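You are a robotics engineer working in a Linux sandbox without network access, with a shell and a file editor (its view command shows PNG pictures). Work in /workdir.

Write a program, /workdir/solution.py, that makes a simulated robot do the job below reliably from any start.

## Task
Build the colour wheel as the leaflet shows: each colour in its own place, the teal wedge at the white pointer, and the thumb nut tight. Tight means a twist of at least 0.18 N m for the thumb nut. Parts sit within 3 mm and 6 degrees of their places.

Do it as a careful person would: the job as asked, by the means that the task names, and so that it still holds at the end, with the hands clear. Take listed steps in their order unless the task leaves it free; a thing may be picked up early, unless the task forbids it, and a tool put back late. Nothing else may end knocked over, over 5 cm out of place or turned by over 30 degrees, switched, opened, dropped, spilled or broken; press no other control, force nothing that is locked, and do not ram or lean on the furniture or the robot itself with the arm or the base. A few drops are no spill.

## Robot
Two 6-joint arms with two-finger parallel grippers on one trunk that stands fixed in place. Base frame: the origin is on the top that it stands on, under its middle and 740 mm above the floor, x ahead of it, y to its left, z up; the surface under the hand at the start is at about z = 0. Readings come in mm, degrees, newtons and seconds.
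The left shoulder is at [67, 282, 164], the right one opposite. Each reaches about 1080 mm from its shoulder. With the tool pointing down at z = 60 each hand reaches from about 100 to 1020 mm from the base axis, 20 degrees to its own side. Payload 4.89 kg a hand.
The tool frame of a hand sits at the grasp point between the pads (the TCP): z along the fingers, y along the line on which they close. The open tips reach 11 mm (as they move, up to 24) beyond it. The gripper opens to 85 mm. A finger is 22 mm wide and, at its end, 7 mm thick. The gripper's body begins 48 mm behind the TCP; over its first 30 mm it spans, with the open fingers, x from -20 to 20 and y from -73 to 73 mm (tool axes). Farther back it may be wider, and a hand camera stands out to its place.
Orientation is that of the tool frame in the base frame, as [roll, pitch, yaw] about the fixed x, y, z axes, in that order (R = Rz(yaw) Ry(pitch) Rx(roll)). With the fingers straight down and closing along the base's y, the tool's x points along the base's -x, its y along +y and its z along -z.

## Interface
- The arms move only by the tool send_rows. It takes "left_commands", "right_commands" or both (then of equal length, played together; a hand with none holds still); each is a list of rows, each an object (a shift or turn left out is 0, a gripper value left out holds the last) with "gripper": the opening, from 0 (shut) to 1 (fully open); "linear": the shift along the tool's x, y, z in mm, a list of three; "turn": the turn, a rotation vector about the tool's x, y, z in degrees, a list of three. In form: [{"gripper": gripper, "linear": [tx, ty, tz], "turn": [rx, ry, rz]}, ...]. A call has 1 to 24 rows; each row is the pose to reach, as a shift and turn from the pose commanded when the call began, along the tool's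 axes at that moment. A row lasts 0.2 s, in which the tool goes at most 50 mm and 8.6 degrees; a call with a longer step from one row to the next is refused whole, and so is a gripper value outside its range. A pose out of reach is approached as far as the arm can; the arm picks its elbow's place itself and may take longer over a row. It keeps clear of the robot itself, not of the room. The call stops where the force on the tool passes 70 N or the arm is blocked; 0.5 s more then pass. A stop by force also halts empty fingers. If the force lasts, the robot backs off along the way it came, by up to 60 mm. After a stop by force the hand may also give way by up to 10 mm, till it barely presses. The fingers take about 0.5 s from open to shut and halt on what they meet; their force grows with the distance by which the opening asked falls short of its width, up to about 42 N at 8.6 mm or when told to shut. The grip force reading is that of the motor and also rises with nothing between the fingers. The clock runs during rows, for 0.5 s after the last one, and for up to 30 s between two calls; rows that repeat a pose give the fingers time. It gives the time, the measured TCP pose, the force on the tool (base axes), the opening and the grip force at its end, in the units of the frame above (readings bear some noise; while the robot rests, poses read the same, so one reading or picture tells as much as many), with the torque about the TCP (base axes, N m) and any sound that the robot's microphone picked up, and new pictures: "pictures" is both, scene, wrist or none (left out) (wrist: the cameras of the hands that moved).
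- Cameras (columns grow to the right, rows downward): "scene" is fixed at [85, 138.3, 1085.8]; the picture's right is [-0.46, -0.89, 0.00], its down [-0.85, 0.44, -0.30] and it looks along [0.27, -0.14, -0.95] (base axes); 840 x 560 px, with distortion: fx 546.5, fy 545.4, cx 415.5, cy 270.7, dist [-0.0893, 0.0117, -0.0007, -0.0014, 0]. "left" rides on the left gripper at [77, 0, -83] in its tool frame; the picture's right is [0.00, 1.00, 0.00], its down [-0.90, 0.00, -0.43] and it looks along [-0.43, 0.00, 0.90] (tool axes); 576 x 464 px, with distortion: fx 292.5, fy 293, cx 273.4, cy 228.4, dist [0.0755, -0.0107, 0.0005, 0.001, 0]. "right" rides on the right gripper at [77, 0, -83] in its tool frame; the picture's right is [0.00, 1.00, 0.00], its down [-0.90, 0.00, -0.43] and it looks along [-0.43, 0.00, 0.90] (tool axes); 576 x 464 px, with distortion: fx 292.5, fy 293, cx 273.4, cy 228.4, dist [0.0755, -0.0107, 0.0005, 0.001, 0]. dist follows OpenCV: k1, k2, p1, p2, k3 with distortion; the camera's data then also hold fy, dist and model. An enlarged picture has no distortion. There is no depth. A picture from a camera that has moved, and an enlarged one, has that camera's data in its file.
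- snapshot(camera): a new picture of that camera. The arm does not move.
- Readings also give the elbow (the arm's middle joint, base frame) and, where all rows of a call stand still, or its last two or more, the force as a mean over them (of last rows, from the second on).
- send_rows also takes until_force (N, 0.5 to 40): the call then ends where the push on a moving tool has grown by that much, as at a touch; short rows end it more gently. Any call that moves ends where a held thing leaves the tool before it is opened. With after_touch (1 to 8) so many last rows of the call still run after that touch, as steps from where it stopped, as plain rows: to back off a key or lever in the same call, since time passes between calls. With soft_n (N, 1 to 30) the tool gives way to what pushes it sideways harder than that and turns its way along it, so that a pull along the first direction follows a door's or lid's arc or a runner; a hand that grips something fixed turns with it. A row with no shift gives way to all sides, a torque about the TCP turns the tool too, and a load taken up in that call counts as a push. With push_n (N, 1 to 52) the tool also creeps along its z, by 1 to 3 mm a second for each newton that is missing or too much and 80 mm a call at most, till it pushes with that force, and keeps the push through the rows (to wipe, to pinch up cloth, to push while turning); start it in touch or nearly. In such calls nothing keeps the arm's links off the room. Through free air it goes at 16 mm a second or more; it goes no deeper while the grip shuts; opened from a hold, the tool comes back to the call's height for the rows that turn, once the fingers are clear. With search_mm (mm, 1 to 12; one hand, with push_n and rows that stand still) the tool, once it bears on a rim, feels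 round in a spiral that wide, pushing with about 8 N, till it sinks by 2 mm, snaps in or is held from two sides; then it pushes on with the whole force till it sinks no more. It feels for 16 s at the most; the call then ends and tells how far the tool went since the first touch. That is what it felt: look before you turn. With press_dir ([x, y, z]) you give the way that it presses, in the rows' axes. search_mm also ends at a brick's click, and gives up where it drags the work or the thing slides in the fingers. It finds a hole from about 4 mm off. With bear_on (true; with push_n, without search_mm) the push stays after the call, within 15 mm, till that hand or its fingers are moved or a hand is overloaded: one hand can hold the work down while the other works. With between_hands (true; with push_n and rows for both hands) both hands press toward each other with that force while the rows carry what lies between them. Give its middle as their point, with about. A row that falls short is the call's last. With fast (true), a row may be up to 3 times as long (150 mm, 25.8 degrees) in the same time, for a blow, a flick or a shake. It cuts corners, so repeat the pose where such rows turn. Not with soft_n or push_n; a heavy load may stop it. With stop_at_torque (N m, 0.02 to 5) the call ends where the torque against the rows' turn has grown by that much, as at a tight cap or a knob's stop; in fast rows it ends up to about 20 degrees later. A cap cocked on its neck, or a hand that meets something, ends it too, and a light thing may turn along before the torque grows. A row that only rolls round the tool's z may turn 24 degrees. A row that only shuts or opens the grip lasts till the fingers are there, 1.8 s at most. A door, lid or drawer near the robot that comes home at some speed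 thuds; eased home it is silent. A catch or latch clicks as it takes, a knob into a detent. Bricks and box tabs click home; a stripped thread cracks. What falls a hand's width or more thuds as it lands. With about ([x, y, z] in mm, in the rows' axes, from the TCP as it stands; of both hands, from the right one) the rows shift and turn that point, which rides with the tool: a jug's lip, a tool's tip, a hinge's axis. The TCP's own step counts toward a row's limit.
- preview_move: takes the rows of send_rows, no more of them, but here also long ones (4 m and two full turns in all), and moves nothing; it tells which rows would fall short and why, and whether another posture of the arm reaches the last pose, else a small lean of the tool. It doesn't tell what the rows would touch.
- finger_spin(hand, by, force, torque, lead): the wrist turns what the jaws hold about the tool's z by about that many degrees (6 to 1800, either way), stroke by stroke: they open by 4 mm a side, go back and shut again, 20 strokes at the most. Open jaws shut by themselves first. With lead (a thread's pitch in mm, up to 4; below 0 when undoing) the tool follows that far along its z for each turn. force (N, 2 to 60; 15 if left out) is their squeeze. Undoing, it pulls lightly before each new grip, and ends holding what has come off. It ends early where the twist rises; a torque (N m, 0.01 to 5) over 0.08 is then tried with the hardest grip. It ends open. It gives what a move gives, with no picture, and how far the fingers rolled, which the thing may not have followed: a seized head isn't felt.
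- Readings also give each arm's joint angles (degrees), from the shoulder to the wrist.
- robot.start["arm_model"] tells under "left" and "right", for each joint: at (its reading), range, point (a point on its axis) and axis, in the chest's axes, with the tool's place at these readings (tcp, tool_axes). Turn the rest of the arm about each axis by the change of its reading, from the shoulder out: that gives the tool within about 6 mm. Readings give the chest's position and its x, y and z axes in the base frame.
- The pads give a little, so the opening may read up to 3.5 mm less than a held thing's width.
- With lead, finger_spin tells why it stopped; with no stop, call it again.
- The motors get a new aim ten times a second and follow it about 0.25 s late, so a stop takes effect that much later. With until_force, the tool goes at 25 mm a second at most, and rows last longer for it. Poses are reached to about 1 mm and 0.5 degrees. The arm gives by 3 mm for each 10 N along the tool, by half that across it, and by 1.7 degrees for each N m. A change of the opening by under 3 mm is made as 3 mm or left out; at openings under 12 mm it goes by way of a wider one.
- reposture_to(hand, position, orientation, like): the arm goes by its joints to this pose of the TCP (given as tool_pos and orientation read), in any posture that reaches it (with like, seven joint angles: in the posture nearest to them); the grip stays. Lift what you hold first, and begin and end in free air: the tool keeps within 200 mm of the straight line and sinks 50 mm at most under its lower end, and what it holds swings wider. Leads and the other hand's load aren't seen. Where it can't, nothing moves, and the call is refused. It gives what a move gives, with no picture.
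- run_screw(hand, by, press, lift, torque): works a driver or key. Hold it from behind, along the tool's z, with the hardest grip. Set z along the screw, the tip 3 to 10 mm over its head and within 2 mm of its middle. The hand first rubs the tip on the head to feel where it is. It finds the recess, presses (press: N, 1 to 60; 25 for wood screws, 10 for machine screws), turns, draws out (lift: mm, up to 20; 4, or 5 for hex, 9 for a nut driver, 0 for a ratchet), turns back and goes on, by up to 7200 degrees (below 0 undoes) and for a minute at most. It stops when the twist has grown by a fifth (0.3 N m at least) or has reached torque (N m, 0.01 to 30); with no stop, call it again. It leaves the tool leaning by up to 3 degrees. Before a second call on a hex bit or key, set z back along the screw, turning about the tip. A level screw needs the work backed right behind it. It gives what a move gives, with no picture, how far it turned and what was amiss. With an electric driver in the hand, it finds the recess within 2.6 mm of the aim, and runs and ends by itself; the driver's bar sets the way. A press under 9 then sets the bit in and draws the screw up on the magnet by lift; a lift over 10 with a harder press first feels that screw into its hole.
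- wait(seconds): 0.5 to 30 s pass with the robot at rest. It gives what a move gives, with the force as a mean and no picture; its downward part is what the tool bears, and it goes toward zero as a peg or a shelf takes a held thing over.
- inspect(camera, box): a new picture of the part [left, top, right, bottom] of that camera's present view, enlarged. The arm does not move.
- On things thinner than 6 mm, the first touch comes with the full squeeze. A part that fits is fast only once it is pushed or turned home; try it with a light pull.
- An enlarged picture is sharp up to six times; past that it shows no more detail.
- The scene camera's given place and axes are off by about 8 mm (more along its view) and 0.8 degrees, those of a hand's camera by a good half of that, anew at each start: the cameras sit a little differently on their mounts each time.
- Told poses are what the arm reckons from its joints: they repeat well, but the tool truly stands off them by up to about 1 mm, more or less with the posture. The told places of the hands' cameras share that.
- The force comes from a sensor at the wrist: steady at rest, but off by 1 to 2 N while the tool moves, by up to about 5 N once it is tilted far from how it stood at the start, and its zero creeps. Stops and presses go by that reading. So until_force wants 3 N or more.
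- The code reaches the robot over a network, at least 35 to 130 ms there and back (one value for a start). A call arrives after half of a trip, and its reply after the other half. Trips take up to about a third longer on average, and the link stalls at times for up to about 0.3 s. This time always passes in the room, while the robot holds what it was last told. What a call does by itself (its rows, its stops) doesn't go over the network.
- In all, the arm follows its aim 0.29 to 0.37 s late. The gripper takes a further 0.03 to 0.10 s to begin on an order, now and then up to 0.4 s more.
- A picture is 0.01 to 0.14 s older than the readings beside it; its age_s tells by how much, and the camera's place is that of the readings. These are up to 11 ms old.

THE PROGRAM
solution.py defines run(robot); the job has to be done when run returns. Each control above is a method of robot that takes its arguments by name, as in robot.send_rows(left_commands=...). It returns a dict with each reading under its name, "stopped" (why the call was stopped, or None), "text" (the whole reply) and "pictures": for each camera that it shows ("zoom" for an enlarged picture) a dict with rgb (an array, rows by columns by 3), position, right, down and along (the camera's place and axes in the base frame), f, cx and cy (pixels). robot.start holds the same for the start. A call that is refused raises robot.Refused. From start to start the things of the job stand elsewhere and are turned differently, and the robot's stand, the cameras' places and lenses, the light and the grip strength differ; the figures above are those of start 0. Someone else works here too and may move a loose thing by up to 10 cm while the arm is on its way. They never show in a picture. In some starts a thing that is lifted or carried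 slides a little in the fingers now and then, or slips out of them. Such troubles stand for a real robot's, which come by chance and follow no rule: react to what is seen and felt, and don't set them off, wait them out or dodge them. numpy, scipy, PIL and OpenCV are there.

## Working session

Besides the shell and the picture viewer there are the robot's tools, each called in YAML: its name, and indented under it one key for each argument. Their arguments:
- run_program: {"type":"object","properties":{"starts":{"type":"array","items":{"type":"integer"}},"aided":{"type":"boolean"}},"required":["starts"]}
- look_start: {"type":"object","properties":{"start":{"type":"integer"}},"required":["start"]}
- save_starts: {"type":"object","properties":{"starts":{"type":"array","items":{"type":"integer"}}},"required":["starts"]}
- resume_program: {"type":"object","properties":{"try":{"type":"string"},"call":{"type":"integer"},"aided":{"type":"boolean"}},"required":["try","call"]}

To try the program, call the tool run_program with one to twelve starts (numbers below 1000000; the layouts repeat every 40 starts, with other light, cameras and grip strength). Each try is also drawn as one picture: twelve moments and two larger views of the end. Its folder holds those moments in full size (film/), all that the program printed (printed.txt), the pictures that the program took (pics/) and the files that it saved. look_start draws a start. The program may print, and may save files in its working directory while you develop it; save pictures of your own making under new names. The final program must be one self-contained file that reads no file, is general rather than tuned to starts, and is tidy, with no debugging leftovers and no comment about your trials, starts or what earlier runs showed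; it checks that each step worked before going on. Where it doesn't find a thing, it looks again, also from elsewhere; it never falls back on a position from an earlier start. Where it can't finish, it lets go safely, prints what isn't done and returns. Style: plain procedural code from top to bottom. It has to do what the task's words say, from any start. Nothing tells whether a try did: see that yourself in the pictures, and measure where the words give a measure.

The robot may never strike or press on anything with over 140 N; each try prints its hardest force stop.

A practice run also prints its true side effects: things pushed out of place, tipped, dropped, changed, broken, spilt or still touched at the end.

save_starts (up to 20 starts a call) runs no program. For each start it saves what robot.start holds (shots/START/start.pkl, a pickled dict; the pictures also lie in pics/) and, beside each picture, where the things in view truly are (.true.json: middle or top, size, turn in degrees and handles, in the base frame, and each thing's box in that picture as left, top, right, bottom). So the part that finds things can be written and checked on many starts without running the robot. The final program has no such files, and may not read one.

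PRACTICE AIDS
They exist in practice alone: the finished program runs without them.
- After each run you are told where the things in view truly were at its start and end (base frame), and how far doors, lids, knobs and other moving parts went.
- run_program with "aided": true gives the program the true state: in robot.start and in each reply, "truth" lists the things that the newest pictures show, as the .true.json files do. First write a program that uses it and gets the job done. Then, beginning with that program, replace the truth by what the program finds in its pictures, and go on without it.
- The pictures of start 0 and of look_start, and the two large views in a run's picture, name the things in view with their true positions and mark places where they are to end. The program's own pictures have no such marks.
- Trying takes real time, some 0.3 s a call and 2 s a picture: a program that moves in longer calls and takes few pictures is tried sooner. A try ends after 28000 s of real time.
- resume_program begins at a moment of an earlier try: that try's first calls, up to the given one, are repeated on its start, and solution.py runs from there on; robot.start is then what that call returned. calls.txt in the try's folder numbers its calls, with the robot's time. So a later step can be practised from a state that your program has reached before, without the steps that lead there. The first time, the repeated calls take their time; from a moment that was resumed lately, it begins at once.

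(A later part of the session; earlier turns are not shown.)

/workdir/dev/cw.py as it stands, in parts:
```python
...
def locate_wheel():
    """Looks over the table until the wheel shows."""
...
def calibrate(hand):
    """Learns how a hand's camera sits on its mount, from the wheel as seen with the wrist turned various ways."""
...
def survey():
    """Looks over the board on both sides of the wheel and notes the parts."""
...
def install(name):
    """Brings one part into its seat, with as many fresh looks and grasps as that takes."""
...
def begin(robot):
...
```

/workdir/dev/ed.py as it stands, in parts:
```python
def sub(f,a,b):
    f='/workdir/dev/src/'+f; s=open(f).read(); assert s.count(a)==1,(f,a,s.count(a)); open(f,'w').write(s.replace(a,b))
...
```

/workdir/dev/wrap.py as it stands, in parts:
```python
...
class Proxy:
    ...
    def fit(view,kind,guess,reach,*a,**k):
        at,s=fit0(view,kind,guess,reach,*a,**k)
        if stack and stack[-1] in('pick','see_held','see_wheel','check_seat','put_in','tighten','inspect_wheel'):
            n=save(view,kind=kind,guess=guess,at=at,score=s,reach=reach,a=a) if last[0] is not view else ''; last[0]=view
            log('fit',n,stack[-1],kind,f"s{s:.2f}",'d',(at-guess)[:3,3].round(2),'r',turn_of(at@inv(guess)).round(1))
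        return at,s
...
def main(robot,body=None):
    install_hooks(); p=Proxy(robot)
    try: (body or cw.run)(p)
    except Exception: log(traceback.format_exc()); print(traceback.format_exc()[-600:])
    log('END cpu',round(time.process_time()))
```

```bash
cd /workdir/dev; cat src/e_search.py src/f_handling.py
```

```text
# ---------------------------------------------------------------- finding the wheel and the parts

def look(target, distance, span=None, hands=None, wrist=None):
    """A picture of the target by the hand that gets there best, with its wrist near the angles given."""
    options = [(hand, *lookouts(hand, target, distance)) for hand in hands or S.hands]
    for hand, postures, cost in sorted(options, key=lambda option: option[2].min()):
        if wrist is not None:
            cost = cost + np.abs(postures[:, 3:] - wrist).sum(1)
        if go_to_best(hand, postures, cost):
            return photograph(hand, target, span)
    return None


def yaw_of(at):
    return np.degrees(np.arctan2(at[1, 0], at[0, 0]))


def locate_wheel():
    """Looks over the table until the wheel shows."""
    for hand, x, y in [("left", 340, 190), ("right", 340, -120), ("left", 340, 400), ("left", 300, 50),
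                       ("right", 340, -380), ("left", 450, 250), ("right", 450, -200)]:
        view = look(np.array([x, y, 0.0]), 460, hands=[hand])
        at = view and find_wheel(view, np.arange(-88, 90, 4))
        if at is not None:
            S.wheel = S.things["wheel"] = Record(kind="wheel", pose=pose(at[:3, 3] * (1, 1, 0), yaw_of(at) * Z))
            return True
    return False


def note_pointer(view, at):
    """Adds to the count of how much lighter the wheel is at its far mark than at its near one."""
    marks = np.array([[x, y, 37] for x in (114, 116, 118) for y in (-4, -2, 0, 2, 4)])
    marks = apply(at @ turns(Z, [0, 180]), marks)
    if in_sight(view, marks.reshape(-1, 3)).all():
        far, near = np.percentile(sample(view.tones, project(view, marks))[..., 0], 20, axis=1)
        S.pointer += far - near


def calibrate(hand):
    """Learns how a hand's camera sits on its mount, from the wheel as seen with the wrist turned various ways."""
    sightings = []
    for wrist in (0, 90, -110), (20, 90, -40), (-10, 105, 40), (0, 75, 110), (0, 90, 0), (-20, 80, -70):
        view = look(apply(S.wheel.pose, 44 * Z)[0], 290, 340, [hand], wrist)
        at = view and find_wheel(view, yaw_of(S.wheel.pose) + np.array([-1.5, 0, 1.5]))
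        if at is not None:
            note_pointer(view, at)
            sightings.append((view.told, inv(view.camera) @ at))
        if len(sightings) == 4:
            break
    else:
        return
    marks = 100 * spoke([0, 90, 180, 270]) + 44 * Z

    def misfit(values):
        skew, wheel = pose(values[:3], values[3:6]), pose(values[6:9], values[9:])
        apart = [apply(told @ skew @ seen, marks) - apply(wheel, marks) for told, seen in sightings]
        return np.r_[np.ravel(apart), values[:11] / (8, 8, 8, 1, 1, 1, np.inf, np.inf, 0.3, 0.05, 0.05)]

    values = least_squares(misfit, np.r_[np.zeros(6), S.wheel.pose[:3, 3], turn_of(S.wheel.pose)]).x
    S.skew[hand], S.wheel_for[hand] = pose(values[:3], values[3:6]), pose(values[6:9], values[9:])
    S.hands.append(hand)
    S.wheel.pose = S.wheel_for[S.hands[0]]


def take_in(finds, names):
    """Shares out the kit's names among the finds and notes where the named parts lie. Tells whether all do."""
    table = np.zeros((len(KIT), len(finds)))
    for row, name in enumerate(KIT):
        for column, find in enumerate(finds):
            stayed = name in S.things and norm(middle_of(find) - middle_of(S.things[name])) < 18
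            table[row, column] = max(worth(find, name) + 0.1 * stayed, 0)
    named = {list(KIT)[row]: finds[column] for row, column in zip(*linear_sum_assignment(-table))
             if table[row, column] > 0.1}
    S.things.update({name: named[name] for name in names if name in named})
    return all(name in named for name in names)


def places(xs, ys):
    return apply(S.wheel.pose, np.array([(x, y, 20) for y in ys for x in xs]))


def survey():
    """Looks over the board on both sides of the wheel and notes the parts."""
    finds = []
    for target in places((50, -130), (380, 200, -200, -380)):
        view = look(target, 380, 440)
        finds += detect(view, SHAPES) if view else []
    take_in(distinct(finds), KIT)


def spot(name, target, distance, span):
    """Looks for one part around the target."""
    view = look(target, distance, span)
    if view is None:
        return False
    from_wheel = np.abs(apply(inv(S.wheel.pose), target)[0, :2]).max() - 124
    finds = [find for on_wheel in (False, True) if (from_wheel < 0) == on_wheel or abs(from_wheel) < span / 3
             for find in detect(view, [KIT[name][0]], on_wheel)]
    return take_in(distinct(finds), [name])


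def find_part(name):
    """Looks closely at a part. If it is not where it was, looks round that place and then everywhere."""
    targets = [*places((50, -130), (380, 200, 0, -200, -380)), *places((-40, -240), (470, 290, 100, -100, -290, -470))]
    if name in S.things:
        last = middle_of(S.things[name])
        if spot(name, last, 210, 170):
            return True
        targets = [last] + sorted(targets, key=lambda target: norm(target - last))
    return any(spot(name, target, 360, 380) and spot(name, middle_of(S.things[name]), 210, 170) for target in targets)


# ---------------------------------------------------------------- choosing a grasp

SPINS = turns(Z, np.arange(0, 360, 15))
SPARE = 16  # how much wider than a part the fingers open to come round it
BACK = pose(-70 * Z)  # from a grasp to where the hand stands off and looks
SIDE_GRIPS = {"disc": (11, 36, 22), "nut": (19, 30, 27)}  # for a part that lies: where to hold it, its width and length


def up(height):
    return pose(np.multiply.outer(height, Z))


def seat_of(name):
    """A part's seat in the wheel's frame."""
    return turns(Z, 180 * (S.pointer < 0)) @ SEATS[name]


def grasps(kind):
    """The ways to hold a part, as the tool's pose in its frame; each may also be spun about the part's axis."""
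    for end, across, depth in SHAPES[kind].grips:
        for lean in 0, 12, -12, 25, -25, 38, -38, 50, -50:
            height = depth + end * dot(np.abs(spoke(lean)), (8, 11, 0))
            at = up(height) @ turns(Y, 90 + 90 * end + lean) @ up(8 - tip_of(across))
            yield Record(tool=at, width=across, cost=abs(lean) / 3 + 8 * (0 < depth < 3), upright=lean == 0)
    if kind in SIDE_GRIPS:
        height, diameter, length = SIDE_GRIPS[kind]
        for lean, roll in np.ndindex(3, 4):
            across = length if roll % 2 else diameter
            if lean == 1 or across == diameter:
                at = up(height) @ turns(Y, 70 + 20 * lean) @ turns(Z, 90 * roll) @ up(5 - tip_of(across))
                yield Record(tool=at, width=across, cost=15, upright=False)


def work_effort(hand, tools, across, thing):
    """How unhandy it is to take or leave a part with the tool at each of these poses."""
    slant = tilt_of(DOWN @ tools)
    cost = np.where(slant < 56, slant / 3, np.inf)
    for at, opening in ((tools, across + SPARE), (tools, across), (tools @ BACK, across + SPARE),
                        (tools @ up(-25), across + SPARE), (up(25) @ tools, across)):
        free = np.isfinite(cost)
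        if free.any():
            cost[free] += effort(hand, postures_of(hand, at[free]), opening, posture(hand), ignore=thing) / 3
    return cost


def rests(hand, thing, tilt):
    """Poses with this tilt in which a part could lie on free, handy spots of the board."""
    spots = places((-70, -20, 30, 80), (-350, -300, -250, -200, 200, 250, 300, 350)) * (1, 1, 0)
    room = np.min([norm((spots - middle_of(other))[:, :2], axis=1) - SHAPES[other.kind].radius
                   for other in S.things.values() if other is not thing and other is not S.wheel] or [99], axis=0)
    room = room - SHAPES[thing.kind].radius
    cost = np.abs(postures_of(hand, pose(spots) @ DOWN)[:, 1] - 350) + 5 * np.maximum(70 - room, 0)
    lying = turns(Z, [90, 270, 60, 240, 120, 300] if tilt == 90 else [0]) @ turns(Y, tilt) @ pose(-SHAPES[thing.kind].middle)
    height = BOARD_TOP - apply(lying[0], SHAPES[thing.kind].corners)[:, 2].min()
    best = [k for k in np.argsort(cost) if room[k] > 6][:3]
    return (pose(spots[best] + height * Z)[:, None] @ lying).reshape(-1, 4, 4)


def rolled_level(thing):
    """A part's pose; a round part is taken as rolled about its axis so that its y is level."""
    if thing.kind == "wedge":
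        return thing.pose
    axis = thing.pose[:3, 2]
    return pose(thing.pose[:3, 3]) @ turns(Z, np.degrees(np.arctan2(axis[1], axis[0]))) @ turns(Y, tilt_of(thing.pose))


def plan_grasp(name):
    """The best grasp that takes a part to its seat, or else to a rest from which it is easier to take."""
    thing = S.things[name]
    spun = rolled_level(thing) @ SPINS
    options = [(hand, grasp, work_effort(hand, spun @ grasp.tool, grasp.width, thing))
               for hand in S.hands for grasp in grasps(thing.kind)]
    for tilt in None, 0, 90, 180:
        plans = []
        for hand, grasp, cost in options:
            if np.isinf(cost).all() or (tilt is None and thing.kind == "nut" and not grasp.upright):
                continue
            goals = (S.wheel_for[hand] @ seat_of(name))[None] if tilt is None else rests(hand, thing, tilt)
            there = work_effort(hand, up(5) @ goals[:, None] @ SPINS @ grasp.tool, grasp.width, thing)
            cost = cost + (there[0] if tilt is None and thing.kind == "wedge" else there.min(initial=np.inf))
            spin = SPINS[cost.argmin()]
            plans.append(Record(cost=cost.min() + grasp.cost, hand=hand, width=grasp.width, rest=tilt,
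                                tool=spin @ grasp.tool, part=rolled_level(thing)))
        best = min(plans, key=lambda plan: plan.cost, default=None)
        if best and np.isfinite(best.cost):
            return best
    return None


# ---------------------------------------------------------------- taking a part and setting it down

def holds(hand, thing):
    return -4.5 < width(hand) - thing.width < 3


def feel(hand, goal, step, force=5):
    """Moves slowly toward the goal and stops at a touch. Tells whether it got there untouched."""
    return straight(hand, goal, step, until_force=force)


def rise(hand, height):
    """Lifts the tool straight up, by that much or as far as the arm is free to."""
    tools = up(np.linspace(0, height, 13)) @ S.aim[hand]
    own = gaps(hand, postures_of(hand, tools), width(hand))[0]
    free = np.logical_and.accumulate(own > min(own[0] - 1, 14))
    return straight(hand, tools[max(free.sum() - 1, 0)], 12)


def let_go(hand, opening):
    """Opens the fingers and draws the hand back."""
    set_fingers(hand, opening)
    straight(hand, S.aim[hand] @ BACK, 18)


def pick(name, plan):
    """Stands off from a part, looks where it lies now, takes it and lifts it."""
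    hand, thing = plan.hand, S.things[name]
    standoff = postures_of(hand, plan.part @ plan.tool @ BACK)
    if not (make_way(hand, [standoff, postures_of(hand, plan.part @ plan.tool)])
            and travel(hand, standoff, plan.width + SPARE)):
        return False
    view, level = photograph(hand, middle_of(thing), 130), abs(plan.part[2, 2]) > 0.999
    at, score = fit(view, thing.kind, plan.part, 4, (2, 0.7, 0.2, 5) if level else (2, 2, 8, 8))
    if score < 0.45 or norm((at - plan.part)[:3, 3]) > 8:
        return False
    thing.pose, thing.width, goal = at, plan.width, at @ plan.tool
    straight(hand, goal @ up(-45))
    if not feel(hand, goal, 4, 7):
        straight(hand, goal @ BACK, 15)
        return False
    set_fingers(hand, 0)
    if not holds(hand, thing):
        let_go(hand, plan.width + SPARE)
        return False
    if thing.kind == "washer" and "stand" not in S.things:
        S.things["stand"] = Record(kind="washer", pose=at)
    thing.held = inv(S.aim[hand]) @ at
    rise(hand, max(80 - at[2, 3], 30))
    return True


def carry(hand, thing, goals, height):
    """Carries a part to that height over the handiest of the goals, and gives that goal."""
    tools = goals @ inv(thing.held)
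    cost = work_effort(hand, up(5) @ tools, thing.width, thing)
    load = thing, apply(thing.held, SHAPES[thing.kind].corners[::3])
    for k in np.argsort(cost)[:4]:
        if np.isfinite(cost[k]) and holds(hand, thing):
            above = postures_of(hand, up(height) @ tools[k])
            if make_way(hand, [above, postures_of(hand, tools[k])]) and travel(hand, above, load=load):
                return goals[k]
    return None


def see_held(hand, thing):
    """Measures how a part sits in the fingers now. Tells whether it is there."""
    thing.pose = tool(hand) @ thing.held
    if not holds(hand, thing):
        return False
    view = photograph(hand, middle_of(thing), 2.6 * SHAPES[thing.kind].radius + 20)
    at, score = fit(view, thing.kind, view.tool @ thing.held, 3, (3, 3, 3, 5))
    if score < 0.55:
        at, score = best_of([(at, score + 0.05)] + [
            fit(view, thing.kind, view.tool @ pose(shift) @ thing.held @ pose(turn=lean * thing.held[1, :3]), 4, (4, 4, 8, 8))
            for shift in (0 * Z, 5 * Z, 5 * X, -5 * X) for lean in (0, -10, 10)])
    if score > 0.35:
        thing.pose, thing.held = at, inv(view.tool) @ at
    return score > 0.35


def see_wheel(hand):
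    """Notes where this hand's camera has the wheel, from where it stands now."""
    screens = [thing for thing in S.things.values() if thing is not S.wheel]
    at, score = fit(photograph(hand), "wheel", S.wheel_for[hand], 2.5, (1.5, 1.5, 0.1, 0.3), screens)
    if score > 0.35:
        S.wheel_for[hand] = pose(at[:3, 3], yaw_of(at) * Z)


def put_down(hand, thing, tilt):
    """Lays a held part on a free spot of the board."""
    goal = carry(hand, thing, (rests(hand, thing, tilt)[:, None] @ SPINS).reshape(-1, 4, 4), 50)
    if goal is not None and see_held(hand, thing):
        straight(hand, up(14) @ goal @ inv(thing.held), 12)
        feel(hand, up(-5) @ goal @ inv(thing.held), 1.2)
        thing.pose = goal
        let_go(hand, thing.width + SPARE)


def home_in(hand, goal):
    """Comes down to goal from one side, again and again with a better aim, until the tool reads right."""
    aim = goal
    for _ in range(5):
        way = up([6, 6, 6, 6, 6, 4.5, 3, 1.5, 0, 0]) @ aim
        way[1:3] = pose(2 * spoke(posture(hand)[0] + 90)) @ way[1:3]
        if not send(hand, way, until_force=6):
            return
        miss = (tool(hand) - goal)[:3, 3]
        if norm(miss[:2]) < 0.22:
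            return
        aim = pose(-miss) @ aim


def press_down(hand, rows=2, **options):
    """Stands and pushes straight down, in the way that the options tell."""
    options[hand + "_commands"] = [{"linear": [0, 0, 0]}] * rows
    S.now = S.robot.send_rows(press_dir=(-S.aim[hand][2, :3]).tolist(), **options)
    S.aim[hand] = tool(hand)


def put_in(hand, name):
    """Lines a held part up over its seat by eye and lowers it in by feel. Tells whether it went in."""
    thing, seat = S.things[name], seat_of(name)
    entry = (43.5 if thing.kind in ("wedge", "disc") else 84) - seat[2, 3]
    goals = S.wheel_for[hand] @ (seat[None] if thing.kind == "wedge" else seat @ SPINS)
    goal = carry(hand, thing, goals, max(entry + 20, 44))
    if goal is None or not see_held(hand, thing):
        return False
    seat = inv(S.wheel_for[hand]) @ goal
    see_wheel(hand)
    for search in 2, 3, 4:
        feel(hand, up(entry + 7.5) @ S.wheel_for[hand] @ seat @ inv(thing.held), 5)
        if not see_held(hand, thing):
            return False
        see_wheel(hand)
        goal = S.wheel_for[hand] @ seat @ inv(thing.held)
        home_in(hand, up(entry + 2) @ goal)
        feel(hand, up(goal[2, 3] - 2 - tool(hand)[2, 3]) @ S.aim[hand], 1 + entry / 50)
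        if tool(hand)[2, 3] - goal[2, 3] > (7 if thing.kind == "washer" else 3):
            press_down(hand, push_n=8, search_mm=search)
        if tool(hand)[2, 3] - goal[2, 3] < {"nut": entry + 2, "washer": 7}.get(thing.kind, 3):
            thing.pose = tool(hand) @ thing.held
            return holds(hand, thing)
    return False


def check_seat(hand, name):
    """Whether a part is seen to lie in its seat."""
    thing = S.things[name]
    thing.pose = seat = S.wheel_for[hand] @ seat_of(name)
    view = photograph(hand, middle_of(thing), 3.6 * SHAPES[thing.kind].radius)
    screens = [other for other in S.things.values() if other is not thing]
    at, score = fit(view, thing.kind, seat, 3, (3, 3, 4, 4), screens)
    return score > 0.4 and norm((at - seat)[:3, 3]) < 3 and norm(turn_of(at @ inv(seat))) < 5
```

```bash
cd /workdir/dev; cat src/g_job.py; cat wrap.py ed.py lg.sh build.py
```

```text
# ---------------------------------------------------------------- the job

def tighten(hand):
    for _ in range(4):
        S.now = S.robot.finger_spin(hand=hand, by=1800, force=15, torque=0.3, lead=1.25)
        S.aim[hand] = tool(hand)
        if S.now["stopped"]:
            break
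    let_go(hand, 50)
    return check_seat(hand, "thumb nut")


def install(name):
    """Brings one part into its seat, with as many fresh looks and grasps as that takes."""
    for _ in range(8):
        if not find_part(name):
            return False
        plan = plan_grasp(name)
        if plan is None or not pick(name, plan):
            continue
        hand, thing = plan.hand, S.things[name]
        if plan.rest is not None:
            put_down(hand, thing, plan.rest)
        elif put_in(hand, name):
            if thing.kind == "nut":
                return tighten(hand)
            let_go(hand, thing.width + 10)
            if check_seat(hand, name):
                return True
        elif holds(hand, thing):
            rise(hand, 45)
            put_down(hand, thing, 0)
        if width(hand) < thing.width + 4:
            if holds(hand, thing):
                return False
            thing.pose = tool(hand) @ thing.held
            thing.pose[2, 3] = 20
    return False


def begin(robot):
    S.robot, S.now = robot, robot.start
    S.aim = {hand: tool(hand) for hand in SIDE}
    S.mount = {hand: inv(tool(hand)) @ camera_of(robot.start["pictures"][hand]) for hand in SIDE}
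    S.skew = {hand: np.eye(4) for hand in SIDE}
    S.board_tones = {hand: np.zeros(3) for hand in SIDE}
    S.wheel, S.wheel_for, S.pointer, S.hands, S.things = None, {}, 0.0, [], {}


def run(robot):
    begin(robot)
    if not locate_wheel():
        return
    for hand in SIDE:
        calibrate(hand)
    survey()
    for name in KIT:
        if not install(name):
            print("Not done:", name)
            return
"""dev wrapper: logs to log.txt, saves fits and checkpoints"""
import sys,os,time,pickle,traceback,copy
import numpy as np, cv2
cv2.setNumThreads(1)
import cw
from cw import *
np.set_printoptions(precision=2,suppress=True,linewidth=200)
LOG=open('log.txt','a',buffering=1); depth=[0]; calls=[0]; stack=[]; cur=['']
def log(*a): print(f"{calls[0]:4d} {S.now['t'] if hasattr(S,'now') else 0:6.1f} "+' '*depth[0]+' '.join(str(x) for x in a),file=LOG)
def short(v):
    if isinstance(v,np.ndarray):
        if v.shape==(4,4): return f"<{v[:3,3].round(1)} t{tilt_of(v):.1f}>"
        return str(v.round(1)) if v.size<8 else f"arr{v.shape}"
    if isinstance(v,Record):
        if hasattr(v,'rgb'): return f"view({v.hand})"
        if hasattr(v,'cost'): return f"plan({v.hand} cost {v.cost:.0f} rest {v.rest} w{v.width} lean {180-tilt_of(v.tool):.0f} U{postures_of(v.hand,v.part@v.tool).round()})"
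        return f"{v.kind}{middle_of(v).round(1)}t{tilt_of(v.pose):.0f}"+(f" s{v.score:.2f}" if hasattr(v,'score') else '')+(f" c{(v.colour*100).round()}" if hasattr(v,'colour') else '')
    if isinstance(v,(list,tuple)): return '['+', '.join(short(x) for x in v)+']'
    if isinstance(v,dict): return '{..}'
    if isinstance(v,float): return f"{v:.2f}"
    return str(v)
class Proxy:
    def __init__(s,r): s.r=r; s.start=r.start; s.Refused=r.Refused
    def __getattr__(s,k):
        f=getattr(s.r,k)
        def g(**kw):
            r=f(**kw); calls[0]+=1
            if r.get('stopped') or k=='finger_spin' or 'search_mm' in kw or 'sound' in r['text'] or 'heard' in r['text']:
                h='left' if 'left_commands' in kw or kw.get('hand')=='left' else 'right'
                log('!',k,r.get('stopped'),'|',' '.join(l for l in r['text'].split('\n') if not l.startswith(('left','right','chest','t:','stopped')))[:420],'F',r.get(h+'_force'),'T',r.get(h+'_wrist_torque'),'P',r.get(h+'_tool_pos'),'w',r.get(h+'_grip_width'))
            return r
        return g
def state(): return {k:v for k,v in vars(S).items() if k not in('robot','now')}
def trace(n,args=True):
    f=getattr(cw,n)
    def g(*a,**k):
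        if n=='install': cur[0]=a[0]
        if n in('install','tighten','put_in'): pickle.dump(state(),open(f'ck_{calls[0]:04d}_{n}_{cur[0].replace(" ","_")}.pkl','wb'))
        if args: log(n,*[short(x)[:70] for x in a])
        depth[0]+=1; stack.append(n); t=time.process_time()
        try: r=f(*a,**k)
        finally: depth[0]-=1; stack.pop()
        if args or not(r is True or isinstance(r,np.ndarray)): log(' =',n,short(r),f"cpu{time.process_time()-t:.1f}" if time.process_time()-t>1 else '')
        return r
    setattr(cw,n,g)
def install_hooks():
    for n in 'locate_wheel calibrate survey install spot pick put_in put_down tighten'.split(): hasattr(cw,n) and trace(n)
    for n in 'plan_grasp detect check_seat carry travel make_way feel see_held see_wheel'.split(): hasattr(cw,n) and trace(n,False)
    holds0=cw.holds
    def holds(h,t):
        r=holds0(h,t)
        if not r: log('holds False',width(h),t.width)
        return r
    cw.holds=holds
    home0=cw.home_in
    def home_in(h,g):
        c=calls[0]; home0(h,g); log('home_in',calls[0]-c,(tool(h)-g)[:3,3].round(2))
    cw.home_in=home_in
    fit0=cw.fit; os.makedirs('fits',exist_ok=True); cnt=[0]
    def save(view,**kw):
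        v=copy.copy(view); del v.tones; v.rgb=cv2.imencode('.png',view.rgb)[1]; cnt[0]+=1
        pickle.dump(dict(view=v,name=cur[0],call=calls[0],**kw),open(f'fits/{cnt[0]:04d}_{stack[-1] if stack else ""}.pkl','wb')); return cnt[0]
    last=[None]
    def fit(view,kind,guess,reach,*a,**k):
        at,s=fit0(view,kind,guess,reach,*a,**k)
        if stack and stack[-1] in('pick','see_held','see_wheel','check_seat','put_in','tighten','inspect_wheel'):
            n=save(view,kind=kind,guess=guess,at=at,score=s,reach=reach,a=a) if last[0] is not view else ''; last[0]=view
            log('fit',n,stack[-1],kind,f"s{s:.2f}",'d',(at-guess)[:3,3].round(2),'r',turn_of(at@inv(guess)).round(1))
        return at,s
    cw.fit=fit
    det0=cw.detect
    def detect(view,kinds,on_wheel=False):
        r=det0(view,kinds,on_wheel); log('saved',save(view,kinds=list(kinds),on_wheel=on_wheel,found=r,S={k:v for k,v in state().items() if k!='things'})); return r
    cw.detect=detect
def resume(robot,path):
    vars(S).update(pickle.load(open(path,'rb'))); S.robot=robot; S.now=robot.start
    s0=pickle.load(open('/workdir/shots/0/start.pkl','rb')); robot.start=dict(robot.start,pictures=s0['pictures'])
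def main(robot,body=None):
    install_hooks(); p=Proxy(robot)
    try: (body or cw.run)(p)
    except Exception: log(traceback.format_exc()); print(traceback.format_exc()[-600:])
    log('END cpu',round(time.process_time()))
def sub(f,a,b):
    f='/workdir/dev/src/'+f; s=open(f).read(); assert s.count(a)==1,(f,a,s.count(a)); open(f,'w').write(s.replace(a,b))
def func(f,name,new):
    """replace a whole top-level function"""
    import re
    f='/workdir/dev/src/'+f; s=open(f).read(); m=re.search(r'^def '+name+r'\(.*?(?=^\S|\Z)',s,re.S|re.M) if False else None
    a=s.index('def '+name+'('); m=re.search(r'\n\n\n\S',s[a:]); b=a+m.start() if m else len(s.rstrip('\n'))
    open(f,'w').write(s[:a]+new.strip('\n')+s[b:] if new else s[:a-3]+s[b:])
#!/bin/bash
# lg.sh run part nlines [skip]
awk -v p="install $2" 'index($0,p){f=1} f' /workdir/runs/$1/log.txt | grep -v "saved\|fit  see_held" | sed -E 's/stopped in row ([0-9]+) \([a-z]+ hand\): the force on the tool changed.* F /touch row \1 F /; s/  +/ /g' | tail -n +${4:-1} | head -${3:-40} | cut -c1-${W:-170}
import glob,sys
src=''.join(open(f).read() for f in sorted(glob.glob('/workdir/dev/src/*.py')))
open('/workdir/dev/cw.py','w').write(src)
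```

View /workdir/start0/pics/000_scene.png

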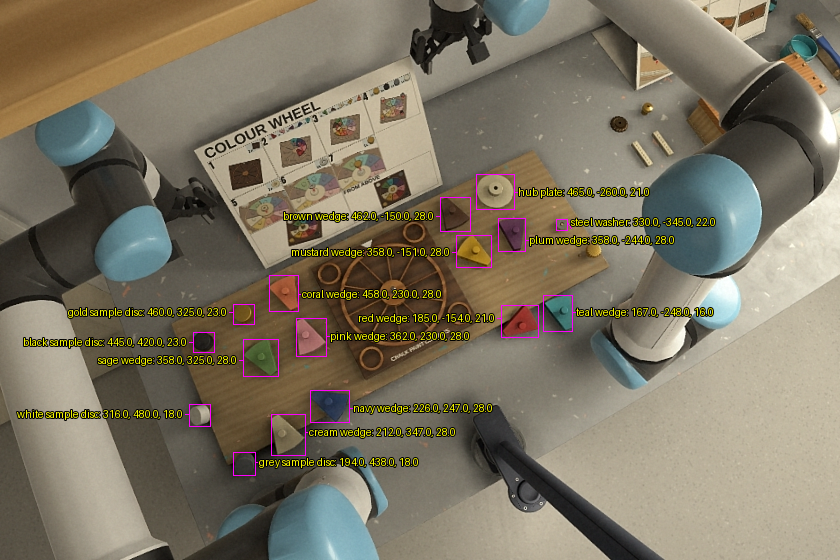

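```bash
cd /workdir; ls runs | tail -30; nproc; cat dev/fv.py dev/an1.py dev/plan1.py dev/tr.py
```

```text
009_start2
009_start3
009_start4
009_start5
009_start6
009_start7
009_start8
009_start9
010_start40
010_start42
010_start47
010_start49
010_start50
010_start53
010_start57
010_start60
010_start74
010_start78
011_start0
011_start3
012_start0
012_start10
012_start13
012_start2
012_start20
012_start34
012_start7
012_start9
013_start0
013_start1
2
from tv import *
np.set_printoptions(precision=2,suppress=True,linewidth=200)
def load(f):
    d=pickle.load(open(f,'rb')); v=d['view']; v.rgb=cv2.imdecode(v.rgb,1)
    light=np.log(v.rgb.astype(np.float32)+30); v.tones=cv2.GaussianBlur(light@np.float32([[0.33,1.1,0],[0.45,-1.1,0.8],[0.22,0,-0.8]]),(0,0),.8); return d
def show(d,scale=1):
    v=d['view']
    if 'found' in d: return draw(v,[(t.kind,t.pose,f"{t.kind} {t.score:.2f}") for t in d['found']],scale)
    return draw(v,[(d['kind'],d['at'],f"{d['score']:.2f}")],scale)
if __name__=='__main__':
    # fv.py cols width run:n,n,n ...
    ims=[]
    for a in sys.argv[3:]:
        r,ns=a.split(':')
        for n in ns.split(','):
            raw=n.endswith('r'); d=load(glob.glob(f'/workdir/runs/{r}/fits/{int(n.rstrip("r")):04d}*')[0]); ims.append(d['view'].rgb if raw else show(d))
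    sheet(ims,int(sys.argv[1]),int(sys.argv[2]))
from fv import *
S.pointer=1
def seq(run,name,lim=14):
    fs=sorted(glob.glob(f'/workdir/runs/{run}/fits/*')); n=0; part=None
    for f in fs:
        d=pickle.load(open(f,'rb'))
        if d['name']!=name: continue
        if 'see_held' in f: part=d
        elif 'see_wheel' in f and part is not None:
            seat=d['at']@seat_of(name); e=inv(seat)@part['at']; T=part['view'].tool; x=(inv(seat)@T)[:3,0]; x=unit(x*(1,1,0)); y=np.cross(Z,x)
            print(f[-18:-14],d['call'],'seat xyz',e[:3,3].round(2),'toward cam/side',np.round([e[:3,3]@x,e[:3,3]@y],2),'turn',turn_of(e).round(1),'tool',T[:3,3].round(1),'s',round(part['score'],2)); part=None; n+=1
            if n>=lim: break
        elif 'pick' in f: print('pick'); part=None
for a in sys.argv[1:]:
    r,n=a.split(':'); print(a); seq(r,[k for k in KIT if k.startswith(n)][0],12)
"""offline planning from a checkpoint"""
from fv import *
import wrap
def ck(run,pat):
    vars(S).update(pickle.load(open(sorted(glob.glob(f'/workdir/runs/{run}/ck*{pat}*'))[-1],'rb')))
if __name__=='__main__':
  for run,name,flip in ('012_start7','grey disc',0),('012_start7','grey disc',1),('012_start20','white disc',0),('012_start20','white disc',1),('012_start2','thumb nut',0),('012_start7','thumb nut',0),('012_start20','thumb nut',0),('012_start34','thumb nut',0):
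    ck(run,'install'); t=S.things[name]; c=middle_of(t)
    if 'nut' in name:
        for n in KIT:
            if n!=name and n in S.things: S.things[n].pose=S.wheel.pose@seat_of(n)
        t.pose=pose((c[0],c[1],13.5))@turns(Y,180*(run=='012_start2'))@pose(-13.5*Z)
    elif flip: t.pose=t.pose@pose(22*Z)@turns(X,180)
    for k in range(5):
        t0=time.time(); p=plan_grasp(name); print(run,name,wrap.short(t),'->',wrap.short(p),round(time.time()-t0,1))
        if p is None or p.rest is None: break
        t.held=inv(p.tool); t.width=p.width; goals=(rests(p.hand,t,p.rest)[:,None]@SPINS).reshape(-1,4,4); cost=work_effort(p.hand,up(5)@goals@p.tool,p.width,t); t.pose=goals[cost.argmin()]
import json,glob
def truth(s):
    D={}
    for f in glob.glob(f'/workdir/shots/{s}/pics/*.true.json'):
        for t in json.load(open(f))['things']: D[t['name']]=t
    return D
if __name__=='__main__':
    for s in range(40):
        D=truth(s); 
        b=[t for n,t in D.items() if 'base' in n or 'wheel' in n]
        o=[]
        for n,t in D.items():
            c=t['centre']
            k=n.split()[0][:3]+('D' if 'disc' in n else '')
            o.append(f"{k}{c[0]:.0f},{c[1]:.0f}"+(f"t{t['tilt']:.0f}" if t.get('tilt') else '')+('_' if t['foot_top_z'][0]==0 and not t.get('tilt') else ''))
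        print(s,' '.join(o))
```

```bash
cd /workdir/dev; python3 - <<'E'
from ed import *
sub('f_handling.py','''at, score = fit(view, thing.kind, seat, 3, (3, 3, 4, 4), screens)''','''at, score = fit(view, thing.kind, seat, 2, (1.5, 0.7, 1, 2), screens)''')
E
python3 build.py; cat > ../solution.py <<'E'
import os,sys
os.environ.setdefault('OMP_NUM_THREADS','1'); os.environ.setdefault('OPENBLAS_NUM_THREADS','1')
sys.path.insert(0,'/workdir/dev')
import wrap, cw
def body(robot):
    cw.begin(robot)
    if not cw.locate_wheel(): return
    for hand in cw.SIDE: cw.calibrate(hand)
    cw.survey()
    for name in ('teal wedge','navy wedge','white disc','hub plate','washer','thumb nut'):
        if not cw.install(name): print('Not done',name)
def run(robot): wrap.main(robot,body)
E
```

```text
(no output)
```

run_program:
  starts: [0,1,2,10,13,34]

```text
start 0: the program ran to its end; ended at 605 s after 250 calls; force stops 0; side effects: none; picture: runs/014_start0/film.png
truly, at the start (base frame, mm): teal wedge middle [167.0, -248.0, 16.0], turned -100.0 degrees; navy wedge middle [226.0, 247.0, 28.0], turned 128.0 degrees; plum wedge middle [358.0, -244.0, 28.0], turned -110.0 degrees; pink wedge middle [362.0, 230.0, 28.0], turned 90.0 degrees; red wedge middle [185.0, -154.0, 21.0], turned -174.0 degrees; coral wedge middle [458.0, 230.0, 28.0], turned -90.0 degrees; mustard wedge middle [358.0, -151.0, 28.0], turned -65.0 degrees; cream wedge middle [212.0, 347.0, 28.0], turned 95.0 degrees; brown wedge middle [462.0, -150.0, 28.0], turned 90.0 degrees; sage wedge middle [358.0, 325.0, 28.0], turned -80.0 degrees; white sample disc middle [316.0, 480.0, 18.0], turned 171.0 degrees; grey sample disc middle [194.0, 438.0, 18.0], turned -33.0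 degrees; black sample disc middle [445.0, 420.0, 23.0], turned -90.0 degrees; gold sample disc middle [460.0, 325.0, 23.0], turned -90.0 degrees; hub plate middle [465.0, -260.0, 21.0], turned -90.0 degrees; steel washer middle [330.0, -345.0, 22.0], turned -90.0 degrees
truly, at the end (base frame, mm): teal wedge middle [417.0, 41.0, 51.0], turned -90.0 degrees; navy wedge middle [403.0, 4.0, 52.0], turned -126.0 degrees; plum wedge middle [358.0, -244.0, 28.0], turned -110.0 degrees; pink wedge middle [363.0, 230.0, 28.0], turned 90.0 degrees; red wedge middle [185.0, -154.0, 21.0], turned -173.0 degrees; coral wedge middle [458.0, 230.0, 28.0], turned -90.0 degrees; mustard wedge middle [358.0, -151.0, 28.0], turned -65.0 degrees; cream wedge middle [212.0, 347.0, 28.0], turned 95.0 degrees; brown wedge middle [463.0, -150.0, 28.0], turned 90.0 degrees; sage wedge middle [358.0, 325.0, 28.0], turned -80.0 degrees; grey sample disc middle [193.0, 438.0, 18.0], turned -33.0 degrees; black sample disc middle [445.0, 420.0, 23.0], turned -90.0 degrees; gold sample disc middle [460.0, 325.0, 23.0], turned -90.0 degrees; hub plate middle [353.0, 42.0, 58.0], turned -60.0 degrees; steel washer middle [353.0, 41.0, 69.0], turned -40.0 degrees; thumb nut middle [353.0, 42.0, 85.0], turned -26.0 degrees

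start 1: the program ran to its end; ended at 568 s after 245 calls; force stops 0; side effects: none; picture: runs/014_start1/film.png
truly, at the start (base frame, mm): teal wedge middle [222.0, -265.0, 28.0], turned -25.0 degrees; navy wedge middle [169.0, 197.0, 16.0], turned -87.0 degrees; plum wedge middle [358.0, -244.0, 28.0], turned -110.0 degrees; pink wedge middle [362.0, 230.0, 28.0], turned 90.0 degrees; red wedge middle [181.0, -148.0, 22.0], turned 86.0 degrees; coral wedge middle [458.0, 230.0, 28.0], turned -90.0 degrees; mustard wedge middle [358.0, -151.0, 28.0], turned -65.0 degrees; cream wedge middle [165.0, 307.0, 16.0], turned -108.0 degrees; brown wedge middle [462.0, -150.0, 28.0], turned 90.0 degrees; sage wedge middle [272.0, 331.0, 28.0], turned 7.0 degrees; white sample disc middle [355.0, 420.0, 23.0], turned -90.0 degrees; grey sample disc middle [290.0, 460.0, 23.0], turned 168.0 degrees; black sample disc middle [445.0, 420.0, 23.0], turned -90.0 degrees; gold sample disc middle [460.0, 325.0, 23.0], turned -90.0 degrees; hub plate middle [465.0, -260.0, 21.0], turned -90.0 degrees; steel washer middle [330.0, -345.0, 22.0], turned -90.0 degrees
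truly, at the end (base frame, mm): teal wedge middle [417.0, 41.0, 51.0], turned -90.0 degrees; navy wedge middle [404.0, 4.0, 52.0], turned -126.0 degrees; plum wedge middle [358.0, -244.0, 28.0], turned -110.0 degrees; pink wedge middle [363.0, 230.0, 28.0], turned 90.0 degrees; red wedge middle [180.0, -148.0, 22.0], turned 86.0 degrees; coral wedge middle [458.0, 230.0, 28.0], turned -90.0 degrees; mustard wedge middle [358.0, -151.0, 28.0], turned -65.0 degrees; cream wedge middle [165.0, 307.0, 16.0], turned -108.0 degrees; brown wedge middle [463.0, -150.0, 28.0], turned 90.0 degrees; sage wedge middle [272.0, 331.0, 28.0], turned 7.0 degrees; white sample disc middle [449.0, 138.0, 47.0], turned -135.0 degrees; black sample disc middle [445.0, 420.0, 23.0], turned -90.0 degrees; gold sample disc middle [460.0, 325.0, 23.0], turned -90.0 degrees; hub plate middle [352.0, 42.0, 58.0], turned -44.0 degrees; steel washer middle [352.0, 41.0, 69.0], turned -28.0 degrees; thumb nut middle [353.0, 42.0, 85.0], turned 172.0 degrees

start 2: the program ran to its end; ended at 379 s after 238 calls; force stops 0; side effects: cw nut is still touched; picture: runs/014_start2/film.png
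truly, at the start (base frame, mm): teal wedge middle [183.0, -261.0, 16.0], turned 16.0 degrees; navy wedge middle [258.0, 229.0, 28.0], turned -65.0 degrees; plum wedge middle [358.0, -244.0, 28.0], turned -110.0 degrees; pink wedge middle [362.0, 230.0, 28.0], turned 90.0 degrees; red wedge middle [258.0, -150.0, 28.0], turned -80.0 degrees; coral wedge middle [458.0, 230.0, 28.0], turned -90.0 degrees; mustard wedge middle [358.0, -151.0, 28.0], turned -65.0 degrees; cream wedge middle [233.0, 343.0, 28.0], turned 81.0 degrees; brown wedge middle [462.0, -150.0, 28.0], turned 90.0 degrees; sage wedge middle [358.0, 325.0, 28.0], turned -80.0 degrees; white sample disc middle [355.0, 420.0, 23.0], turned -90.0 degrees; black sample disc middle [445.0, 420.0, 23.0], turned -90.0 degrees; gold sample disc middle [460.0, 325.0, 23.0], turned -90.0 degrees; hub plate middle [465.0, -260.0, 21.0], turned -90.0 degrees; steel washer middle [330.0, -345.0, 22.0], turned -90.0 degrees; thumb nut middle [148.0, -342.0, 14.0], turned 74.0 degrees
truly, at the end (base frame, mm): teal wedge middle [418.0, 40.0, 52.0], turned -90.0 degrees; navy wedge middle [406.0, 3.0, 52.0], turned -126.0 degrees; plum wedge middle [358.0, -244.0, 28.0], turned -110.0 degrees; pink wedge middle [362.0, 230.0, 28.0], turned 90.0 degrees; red wedge middle [258.0, -150.0, 28.0], turned -80.0 degrees; coral wedge middle [457.0, 230.0, 28.0], turned -90.0 degrees; mustard wedge middle [358.0, -151.0, 28.0], turned -65.0 degrees; cream wedge middle [233.0, 343.0, 28.0], turned 80.0 degrees; brown wedge middle [462.0, -150.0, 28.0], turned 90.0 degrees; sage wedge middle [358.0, 325.0, 28.0], turned -80.0 degrees; white sample disc middle [451.0, 136.0, 47.0], turned -130.0 degrees; grey sample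 disc middle [268.0, 479.0, 19.0], turned -135.0 degrees; black sample disc middle [445.0, 420.0, 23.0], turned -90.0 degrees; gold sample disc middle [460.0, 325.0, 23.0], turned -90.0 degrees; hub plate middle [355.0, 39.0, 59.0], turned -50.0 degrees; steel washer middle [355.0, 39.0, 70.0], turned -37.0 degrees
Not done thumb nut

start 10: the program ran to its end; ended at 603 s after 253 calls; force stops 0; side effects: none; picture: runs/014_start10/film.png
truly, at the start (base frame, mm): teal wedge middle [167.0, -120.0, 20.0], turned -56.0 degrees; plum wedge middle [358.0, -44.0, 28.0], turned -110.0 degrees; pink wedge middle [362.0, 430.0, 28.0], turned 90.0 degrees; red wedge middle [166.0, 33.0, 16.0], turned -109.0 degrees; coral wedge middle [458.0, 430.0, 28.0], turned -90.0 degrees; mustard wedge middle [358.0, 49.0, 28.0], turned -65.0 degrees; cream wedge middle [171.0, 557.0, 21.0], turned 95.0 degrees; brown wedge middle [462.0, 50.0, 28.0], turned 90.0 degrees; sage wedge middle [358.0, 525.0, 28.0], turned -80.0 degrees; white sample disc middle [355.0, 620.0, 23.0], turned -90.0 degrees; grey sample disc middle [219.0, 657.0, 23.0], turned -108.0 degrees; black sample disc middle [445.0, 620.0, 23.0], turned -90.0 degrees; gold sample disc middle [460.0, 525.0, 23.0], turned -90.0 degrees; hub plate middle [465.0, -60.0, 21.0], turned -90.0 degrees; steel washer middle [330.0, -145.0, 22.0], turned -90.0 degrees; thumb nut middle [246.0, -217.0, 14.0], turned -142.0 degrees
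truly, at the end (base frame, mm): teal wedge middle [416.0, 240.0, 52.0], turned -90.0 degrees; navy wedge middle [403.0, 203.0, 52.0], turned -126.0 degrees; plum wedge middle [358.0, -44.0, 28.0], turned -110.0 degrees; pink wedge middle [363.0, 430.0, 28.0], turned 90.0 degrees; red wedge middle [166.0, 33.0, 16.0], turned -109.0 degrees; coral wedge middle [458.0, 430.0, 28.0], turned -90.0 degrees; mustard wedge middle [358.0, 49.0, 28.0], turned -65.0 degrees; cream wedge middle [171.0, 557.0, 21.0], turned 95.0 degrees; brown wedge middle [463.0, 50.0, 28.0], turned 90.0 degrees; sage wedge middle [358.0, 525.0, 28.0], turned -80.0 degrees; white sample disc middle [448.0, 335.0, 47.0], turned -134.0 degrees; grey sample disc middle [219.0, 657.0, 23.0], turned -108.0 degrees; black sample disc middle [445.0, 620.0, 23.0], turned -90.0 degrees; gold sample disc middle [460.0, 525.0, 23.0], turned -90.0 degrees; hub plate middle [352.0, 240.0, 58.0], turned -55.0 degrees; steel washer middle [352.0, 240.0, 69.0], turned -44.0 degrees

start 13: the program ran to its end; ended at 439 s after 276 calls; force stops 0; side effects: none; picture: runs/014_start13/film.png
truly, at the start (base frame, mm): teal wedge middle [134.0, 100.0, 24.0], turned 46.0 degrees; navy wedge middle [144.0, 585.0, 25.0], turned 133.0 degrees; plum wedge middle [308.0, 106.0, 28.0], turned -110.0 degrees; pink wedge middle [312.0, 580.0, 28.0], turned 90.0 degrees; red wedge middle [165.0, 208.0, 28.0], turned 167.0 degrees; coral wedge middle [398.0, 579.0, 28.0], turned 90.0 degrees; mustard wedge middle [308.0, 199.0, 28.0], turned -65.0 degrees; cream wedge middle [155.0, 723.0, 28.0], turned -12.0 degrees; brown wedge middle [421.0, 210.0, 28.0], turned 10.0 degrees; sage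 wedge middle [308.0, 675.0, 28.0], turned -80.0 degrees; white sample disc middle [305.0, 770.0, 23.0], turned -90.0 degrees; grey sample disc middle [238.0, 814.0, 23.0], turned -47.0 degrees; black sample disc middle [142.0, 827.0, 17.0], turned 52.0 degrees; gold sample disc middle [410.0, 675.0, 23.0], turned -90.0 degrees; hub plate middle [415.0, 90.0, 21.0], turned -90.0 degrees; steel washer middle [280.0, 5.0, 22.0], turned -90.0 degrees
truly, at the end (base frame, mm): teal wedge middle [369.0, 389.0, 52.0], turned -90.0 degrees; navy wedge middle [357.0, 352.0, 52.0], turned -126.0 degrees; plum wedge middle [308.0, 106.0, 28.0], turned -110.0 degrees; pink wedge middle [313.0, 580.0, 28.0], turned 90.0 degrees; red wedge middle [165.0, 208.0, 28.0], turned 167.0 degrees; coral wedge middle [399.0, 579.0, 28.0], turned 90.0 degrees; mustard wedge middle [308.0, 199.0, 28.0], turned -65.0 degrees; cream wedge middle [155.0, 723.0, 28.0], turned -12.0 degrees; brown wedge middle [421.0, 210.0, 28.0], turned 10.0 degrees; sage wedge middle [308.0, 675.0, 28.0], turned -80.0 degrees; white sample disc middle [401.0, 485.0, 47.0], turned -130.0 degrees; grey sample disc middle [238.0, 814.0, 23.0], turned -47.0 degrees; black sample disc middle [142.0, 829.0, 17.0], turned 49.0 degrees; gold sample disc middle [410.0, 675.0, 23.0], turned -90.0 degrees; hub plate middle [305.0, 389.0, 59.0], turned -36.0 degrees; steel washer middle [305.0, 389.0, 70.0], turned -26.0 degrees
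Not done thumb nut

start 34: the program ran to its end; ended at 565 s after 254 calls; force stops 0; side effects: none; picture: runs/014_start34/film.png
truly, at the start (base frame, mm): teal wedge middle [206.0, -256.0, 28.0], turned 164.0 degrees; navy wedge middle [208.0, 179.0, 28.0], turned -65.0 degrees; plum wedge middle [308.0, -294.0, 28.0], turned -110.0 degrees; pink wedge middle [312.0, 180.0, 28.0], turned 90.0 degrees; red wedge middle [117.0, -205.0, 16.0], turned 14.0 degrees; coral wedge middle [408.0, 180.0, 28.0], turned -90.0 degrees; mustard wedge middle [308.0, -201.0, 28.0], turned -65.0 degrees; cream wedge middle [110.0, 288.0, 16.0], turned -134.0 degrees; brown wedge middle [412.0, -200.0, 28.0], turned 90.0 degrees; sage wedge middle [308.0, 275.0, 28.0], turned -80.0 degrees; white sample disc middle [305.0, 370.0, 23.0], turned -90.0 degrees; grey sample disc middle [238.0, 417.0, 23.0], turned 6.0 degrees; black sample disc middle [395.0, 370.0, 23.0], turned -90.0 degrees; gold sample disc middle [249.0, 358.0, 23.0], turned 79.0 degrees; hub plate middle [415.0, -310.0, 21.0], turned -90.0 degrees; steel washer middle [280.0, -395.0, 22.0], turned -90.0 degrees
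truly, at the end (base frame, mm): teal wedge middle [367.0, -12.0, 52.0], turned -90.0 degrees; navy wedge middle [355.0, -49.0, 52.0], turned -126.0 degrees; plum wedge middle [308.0, -294.0, 28.0], turned -110.0 degrees; pink wedge middle [313.0, 180.0, 28.0], turned 90.0 degrees; red wedge middle [117.0, -205.0, 16.0], turned 14.0 degrees; coral wedge middle [408.0, 180.0, 28.0], turned -90.0 degrees; mustard wedge middle [308.0, -201.0, 28.0], turned -65.0 degrees; cream wedge middle [110.0, 288.0, 16.0], turned -134.0 degrees; brown wedge middle [413.0, -200.0, 28.0], turned 90.0 degrees; sage wedge middle [308.0, 275.0, 28.0], turned -80.0 degrees; white sample disc middle [399.0, 84.0, 47.0], turned -133.0 degrees; grey sample disc middle [238.0, 417.0, 23.0], turned 6.0 degrees; black sample disc middle [395.0, 370.0, 23.0], turned -90.0 degrees; gold sample disc middle [249.0, 358.0, 23.0], turned 79.0 degrees; hub plate middle [303.0, -13.0, 58.0], turned -36.0 degrees; steel washer middle [304.0, -13.0, 69.0], turned -8.0 degrees
```

```bash
cd /workdir/dev; W=420 ./lg.sh 014_start0 "thumb" 60; echo; grep -h "finger_spin" ../runs/014_start{1,10,34}/log.txt | cut -c1-520
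```

```text
 211 363.7 install thumb nut
 211 363.7 spot thumb nut [ 249.7 -367.9 25.5] 210 170
 214 368.8 = detect [nut[ 249.1 -366.9 25.5]t0 s0.68 c[ 3. 4. 27.]] 
 214 368.8 = spot True cpu1.1
 214 368.8 = plan_grasp plan(left cost 82 rest None w30 lean 0 U[-67. 798. 51. -0. 90. 1.]) 
 214 368.8 pick thumb nut plan(left cost 82 rest None w30 lean 0 U[-67. 798. 51. -0. 90. 1.
 221 389.6 fit 45 pick nut s0.72 d [-0.12 -0.56 0.15] r [0. 0. 0.6]
 225 397.4 = pick True 
 225 397.4 put_in left thumb nut
 228 401.8 fit 46 see_held nut s0.75 d [ 0.63 -0.26 1.18] r [ 0.3 -0.4 -0.2]
 230 403.1 fit 47 see_wheel wheel s0.91 d [-0.11 0.17 -0.5 ] r [ 0. -0. 0.]
 230 403.1 = see_wheel None 
 233 406.5 fit 48 see_held nut s0.82 d [-0.13 0.45 0.52] r [ 0.5 -0.2 1.2]
 235 407.8 fit 49 see_wheel wheel s0.87 d [-0.39 0.07 0.33] r [ 0. 0. -0.]
 235 407.8 = see_wheel None 
 240 422.2 home_in 5 [-0.31 -0.5 0.15]
 241 422.2 ! send_rows touch row 4 F [-0.4, 0.0, 1.3] T [0.0, -0.02, 0.04] P [355.2, 39.7, 123.3] w 29.1
 242 424.8 = feel False 
 243 424.8 ! send_rows stopped in row 2 (left hand): it sank and bears again, or is held from two sides; the commanded pose is now the measured one | the left tool went since the first touch: [-2.0, 1.9, -3.7] F [-0.6, -1.5, 1.6] T [0.04, -0.03, 0.01] P [353.1, 41.6, 119.4] w 29.1
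 243 433.0 = put_in True 
 243 433.0 tighten left
 244 433.0 ! finger_spin None | fingers rolled: 1060.0 strokes: 7 F [-0.6, 0.2, 0.3] T [-0.02, -0.11, 0.0] P [353.2, 41.2, 115.2] w 44.0
 245 499.0 ! finger_spin None | fingers rolled: 900.0 strokes: 6 F [-0.6, -0.7, 0.0] T [0.09, -0.08, 0.03] P [353.1, 41.9, 112.6] w 44.0
 246 563.5 ! finger_spin the twist at the wrist rose to the torque asked for | fingers rolled: 303.0 strokes: 4 F [-1.1, -0.9, 0.4] T [0.13, -0.15, 0.01] P [352.6, 42.0, 111.0] w 44.0
 250 604.6 fit 50 check_seat nut s0.65 d [-0.99 1.65 0.34] r [ 0.1 -0.2 0.1]
 250 604.6 = check_seat True 
 250 604.6 = tighten True 
 250 604.6 = install True cpu2.5
 250 604.6 END cpu 45

 239  389.9   ! finger_spin None | fingers rolled: 1040.0 strokes: 7 F [-0.5, 0.6, 0.2] T [-0.07, -0.1, -0.02] P [355.1, 40.7, 118.2] w 44.9
 240  455.6   ! finger_spin None | fingers rolled: 900.0 strokes: 6 F [0.0, 1.0, 0.5] T [-0.13, -0.01, -0.01] P [354.0, 41.5, 114.2] w 44.9
 241  518.8   ! finger_spin the twist at the wrist rose to the torque asked for | fingers rolled: 361.0 strokes: 5 F [0.1, 0.4, 0.7] T [-0.05, -0.01, -0.01] P [353.7, 42.0, 112.2] w 45.2
 247  429.6   ! finger_spin None | fingers rolled: 1020.0 strokes: 7 F [-1.0, 0.1, -1.2] T [-0.02, -0.13, -0.01] P [353.8, 240.1, 113.2] w 43.7
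 248  493.5   ! finger_spin None | fingers rolled: 900.0 strokes: 6 F [-0.3, 0.0, -0.4] T [-0.01, -0.02, 0.02] P [352.9, 240.4, 109.4] w 43.7
 249  555.2   ! finger_spin the twist at the wrist rose to the torque asked for | fingers rolled: 382.0 strokes: 5 F [-0.4, -0.8, -0.9] T [0.09, -0.07, 0.01] P [351.9, 240.1, 107.7] w 44.0
 248  401.6   ! finger_spin None | fingers rolled: 1130.0 strokes: 7 F [-0.5, 0.1, -0.3] T [-0.03, -0.09, 0.0] P [304.4, -11.2, 113.9] w 44.0
 249  464.9   ! finger_spin None | fingers rolled: 900.0 strokes: 6 F [-0.3, -0.5, -0.6] T [0.07, -0.05, 0.0] P [304.3, -11.6, 110.0] w 44.0
 250  525.2   ! finger_spin the twist at the wrist rose to the torque asked for | fingers rolled: 278.0 strokes: 4 F [-0.6, -0.5, -0.5] T [0.06, -0.11, -0.02] P [304.0, -11.4, 108.5] w 43.2
```

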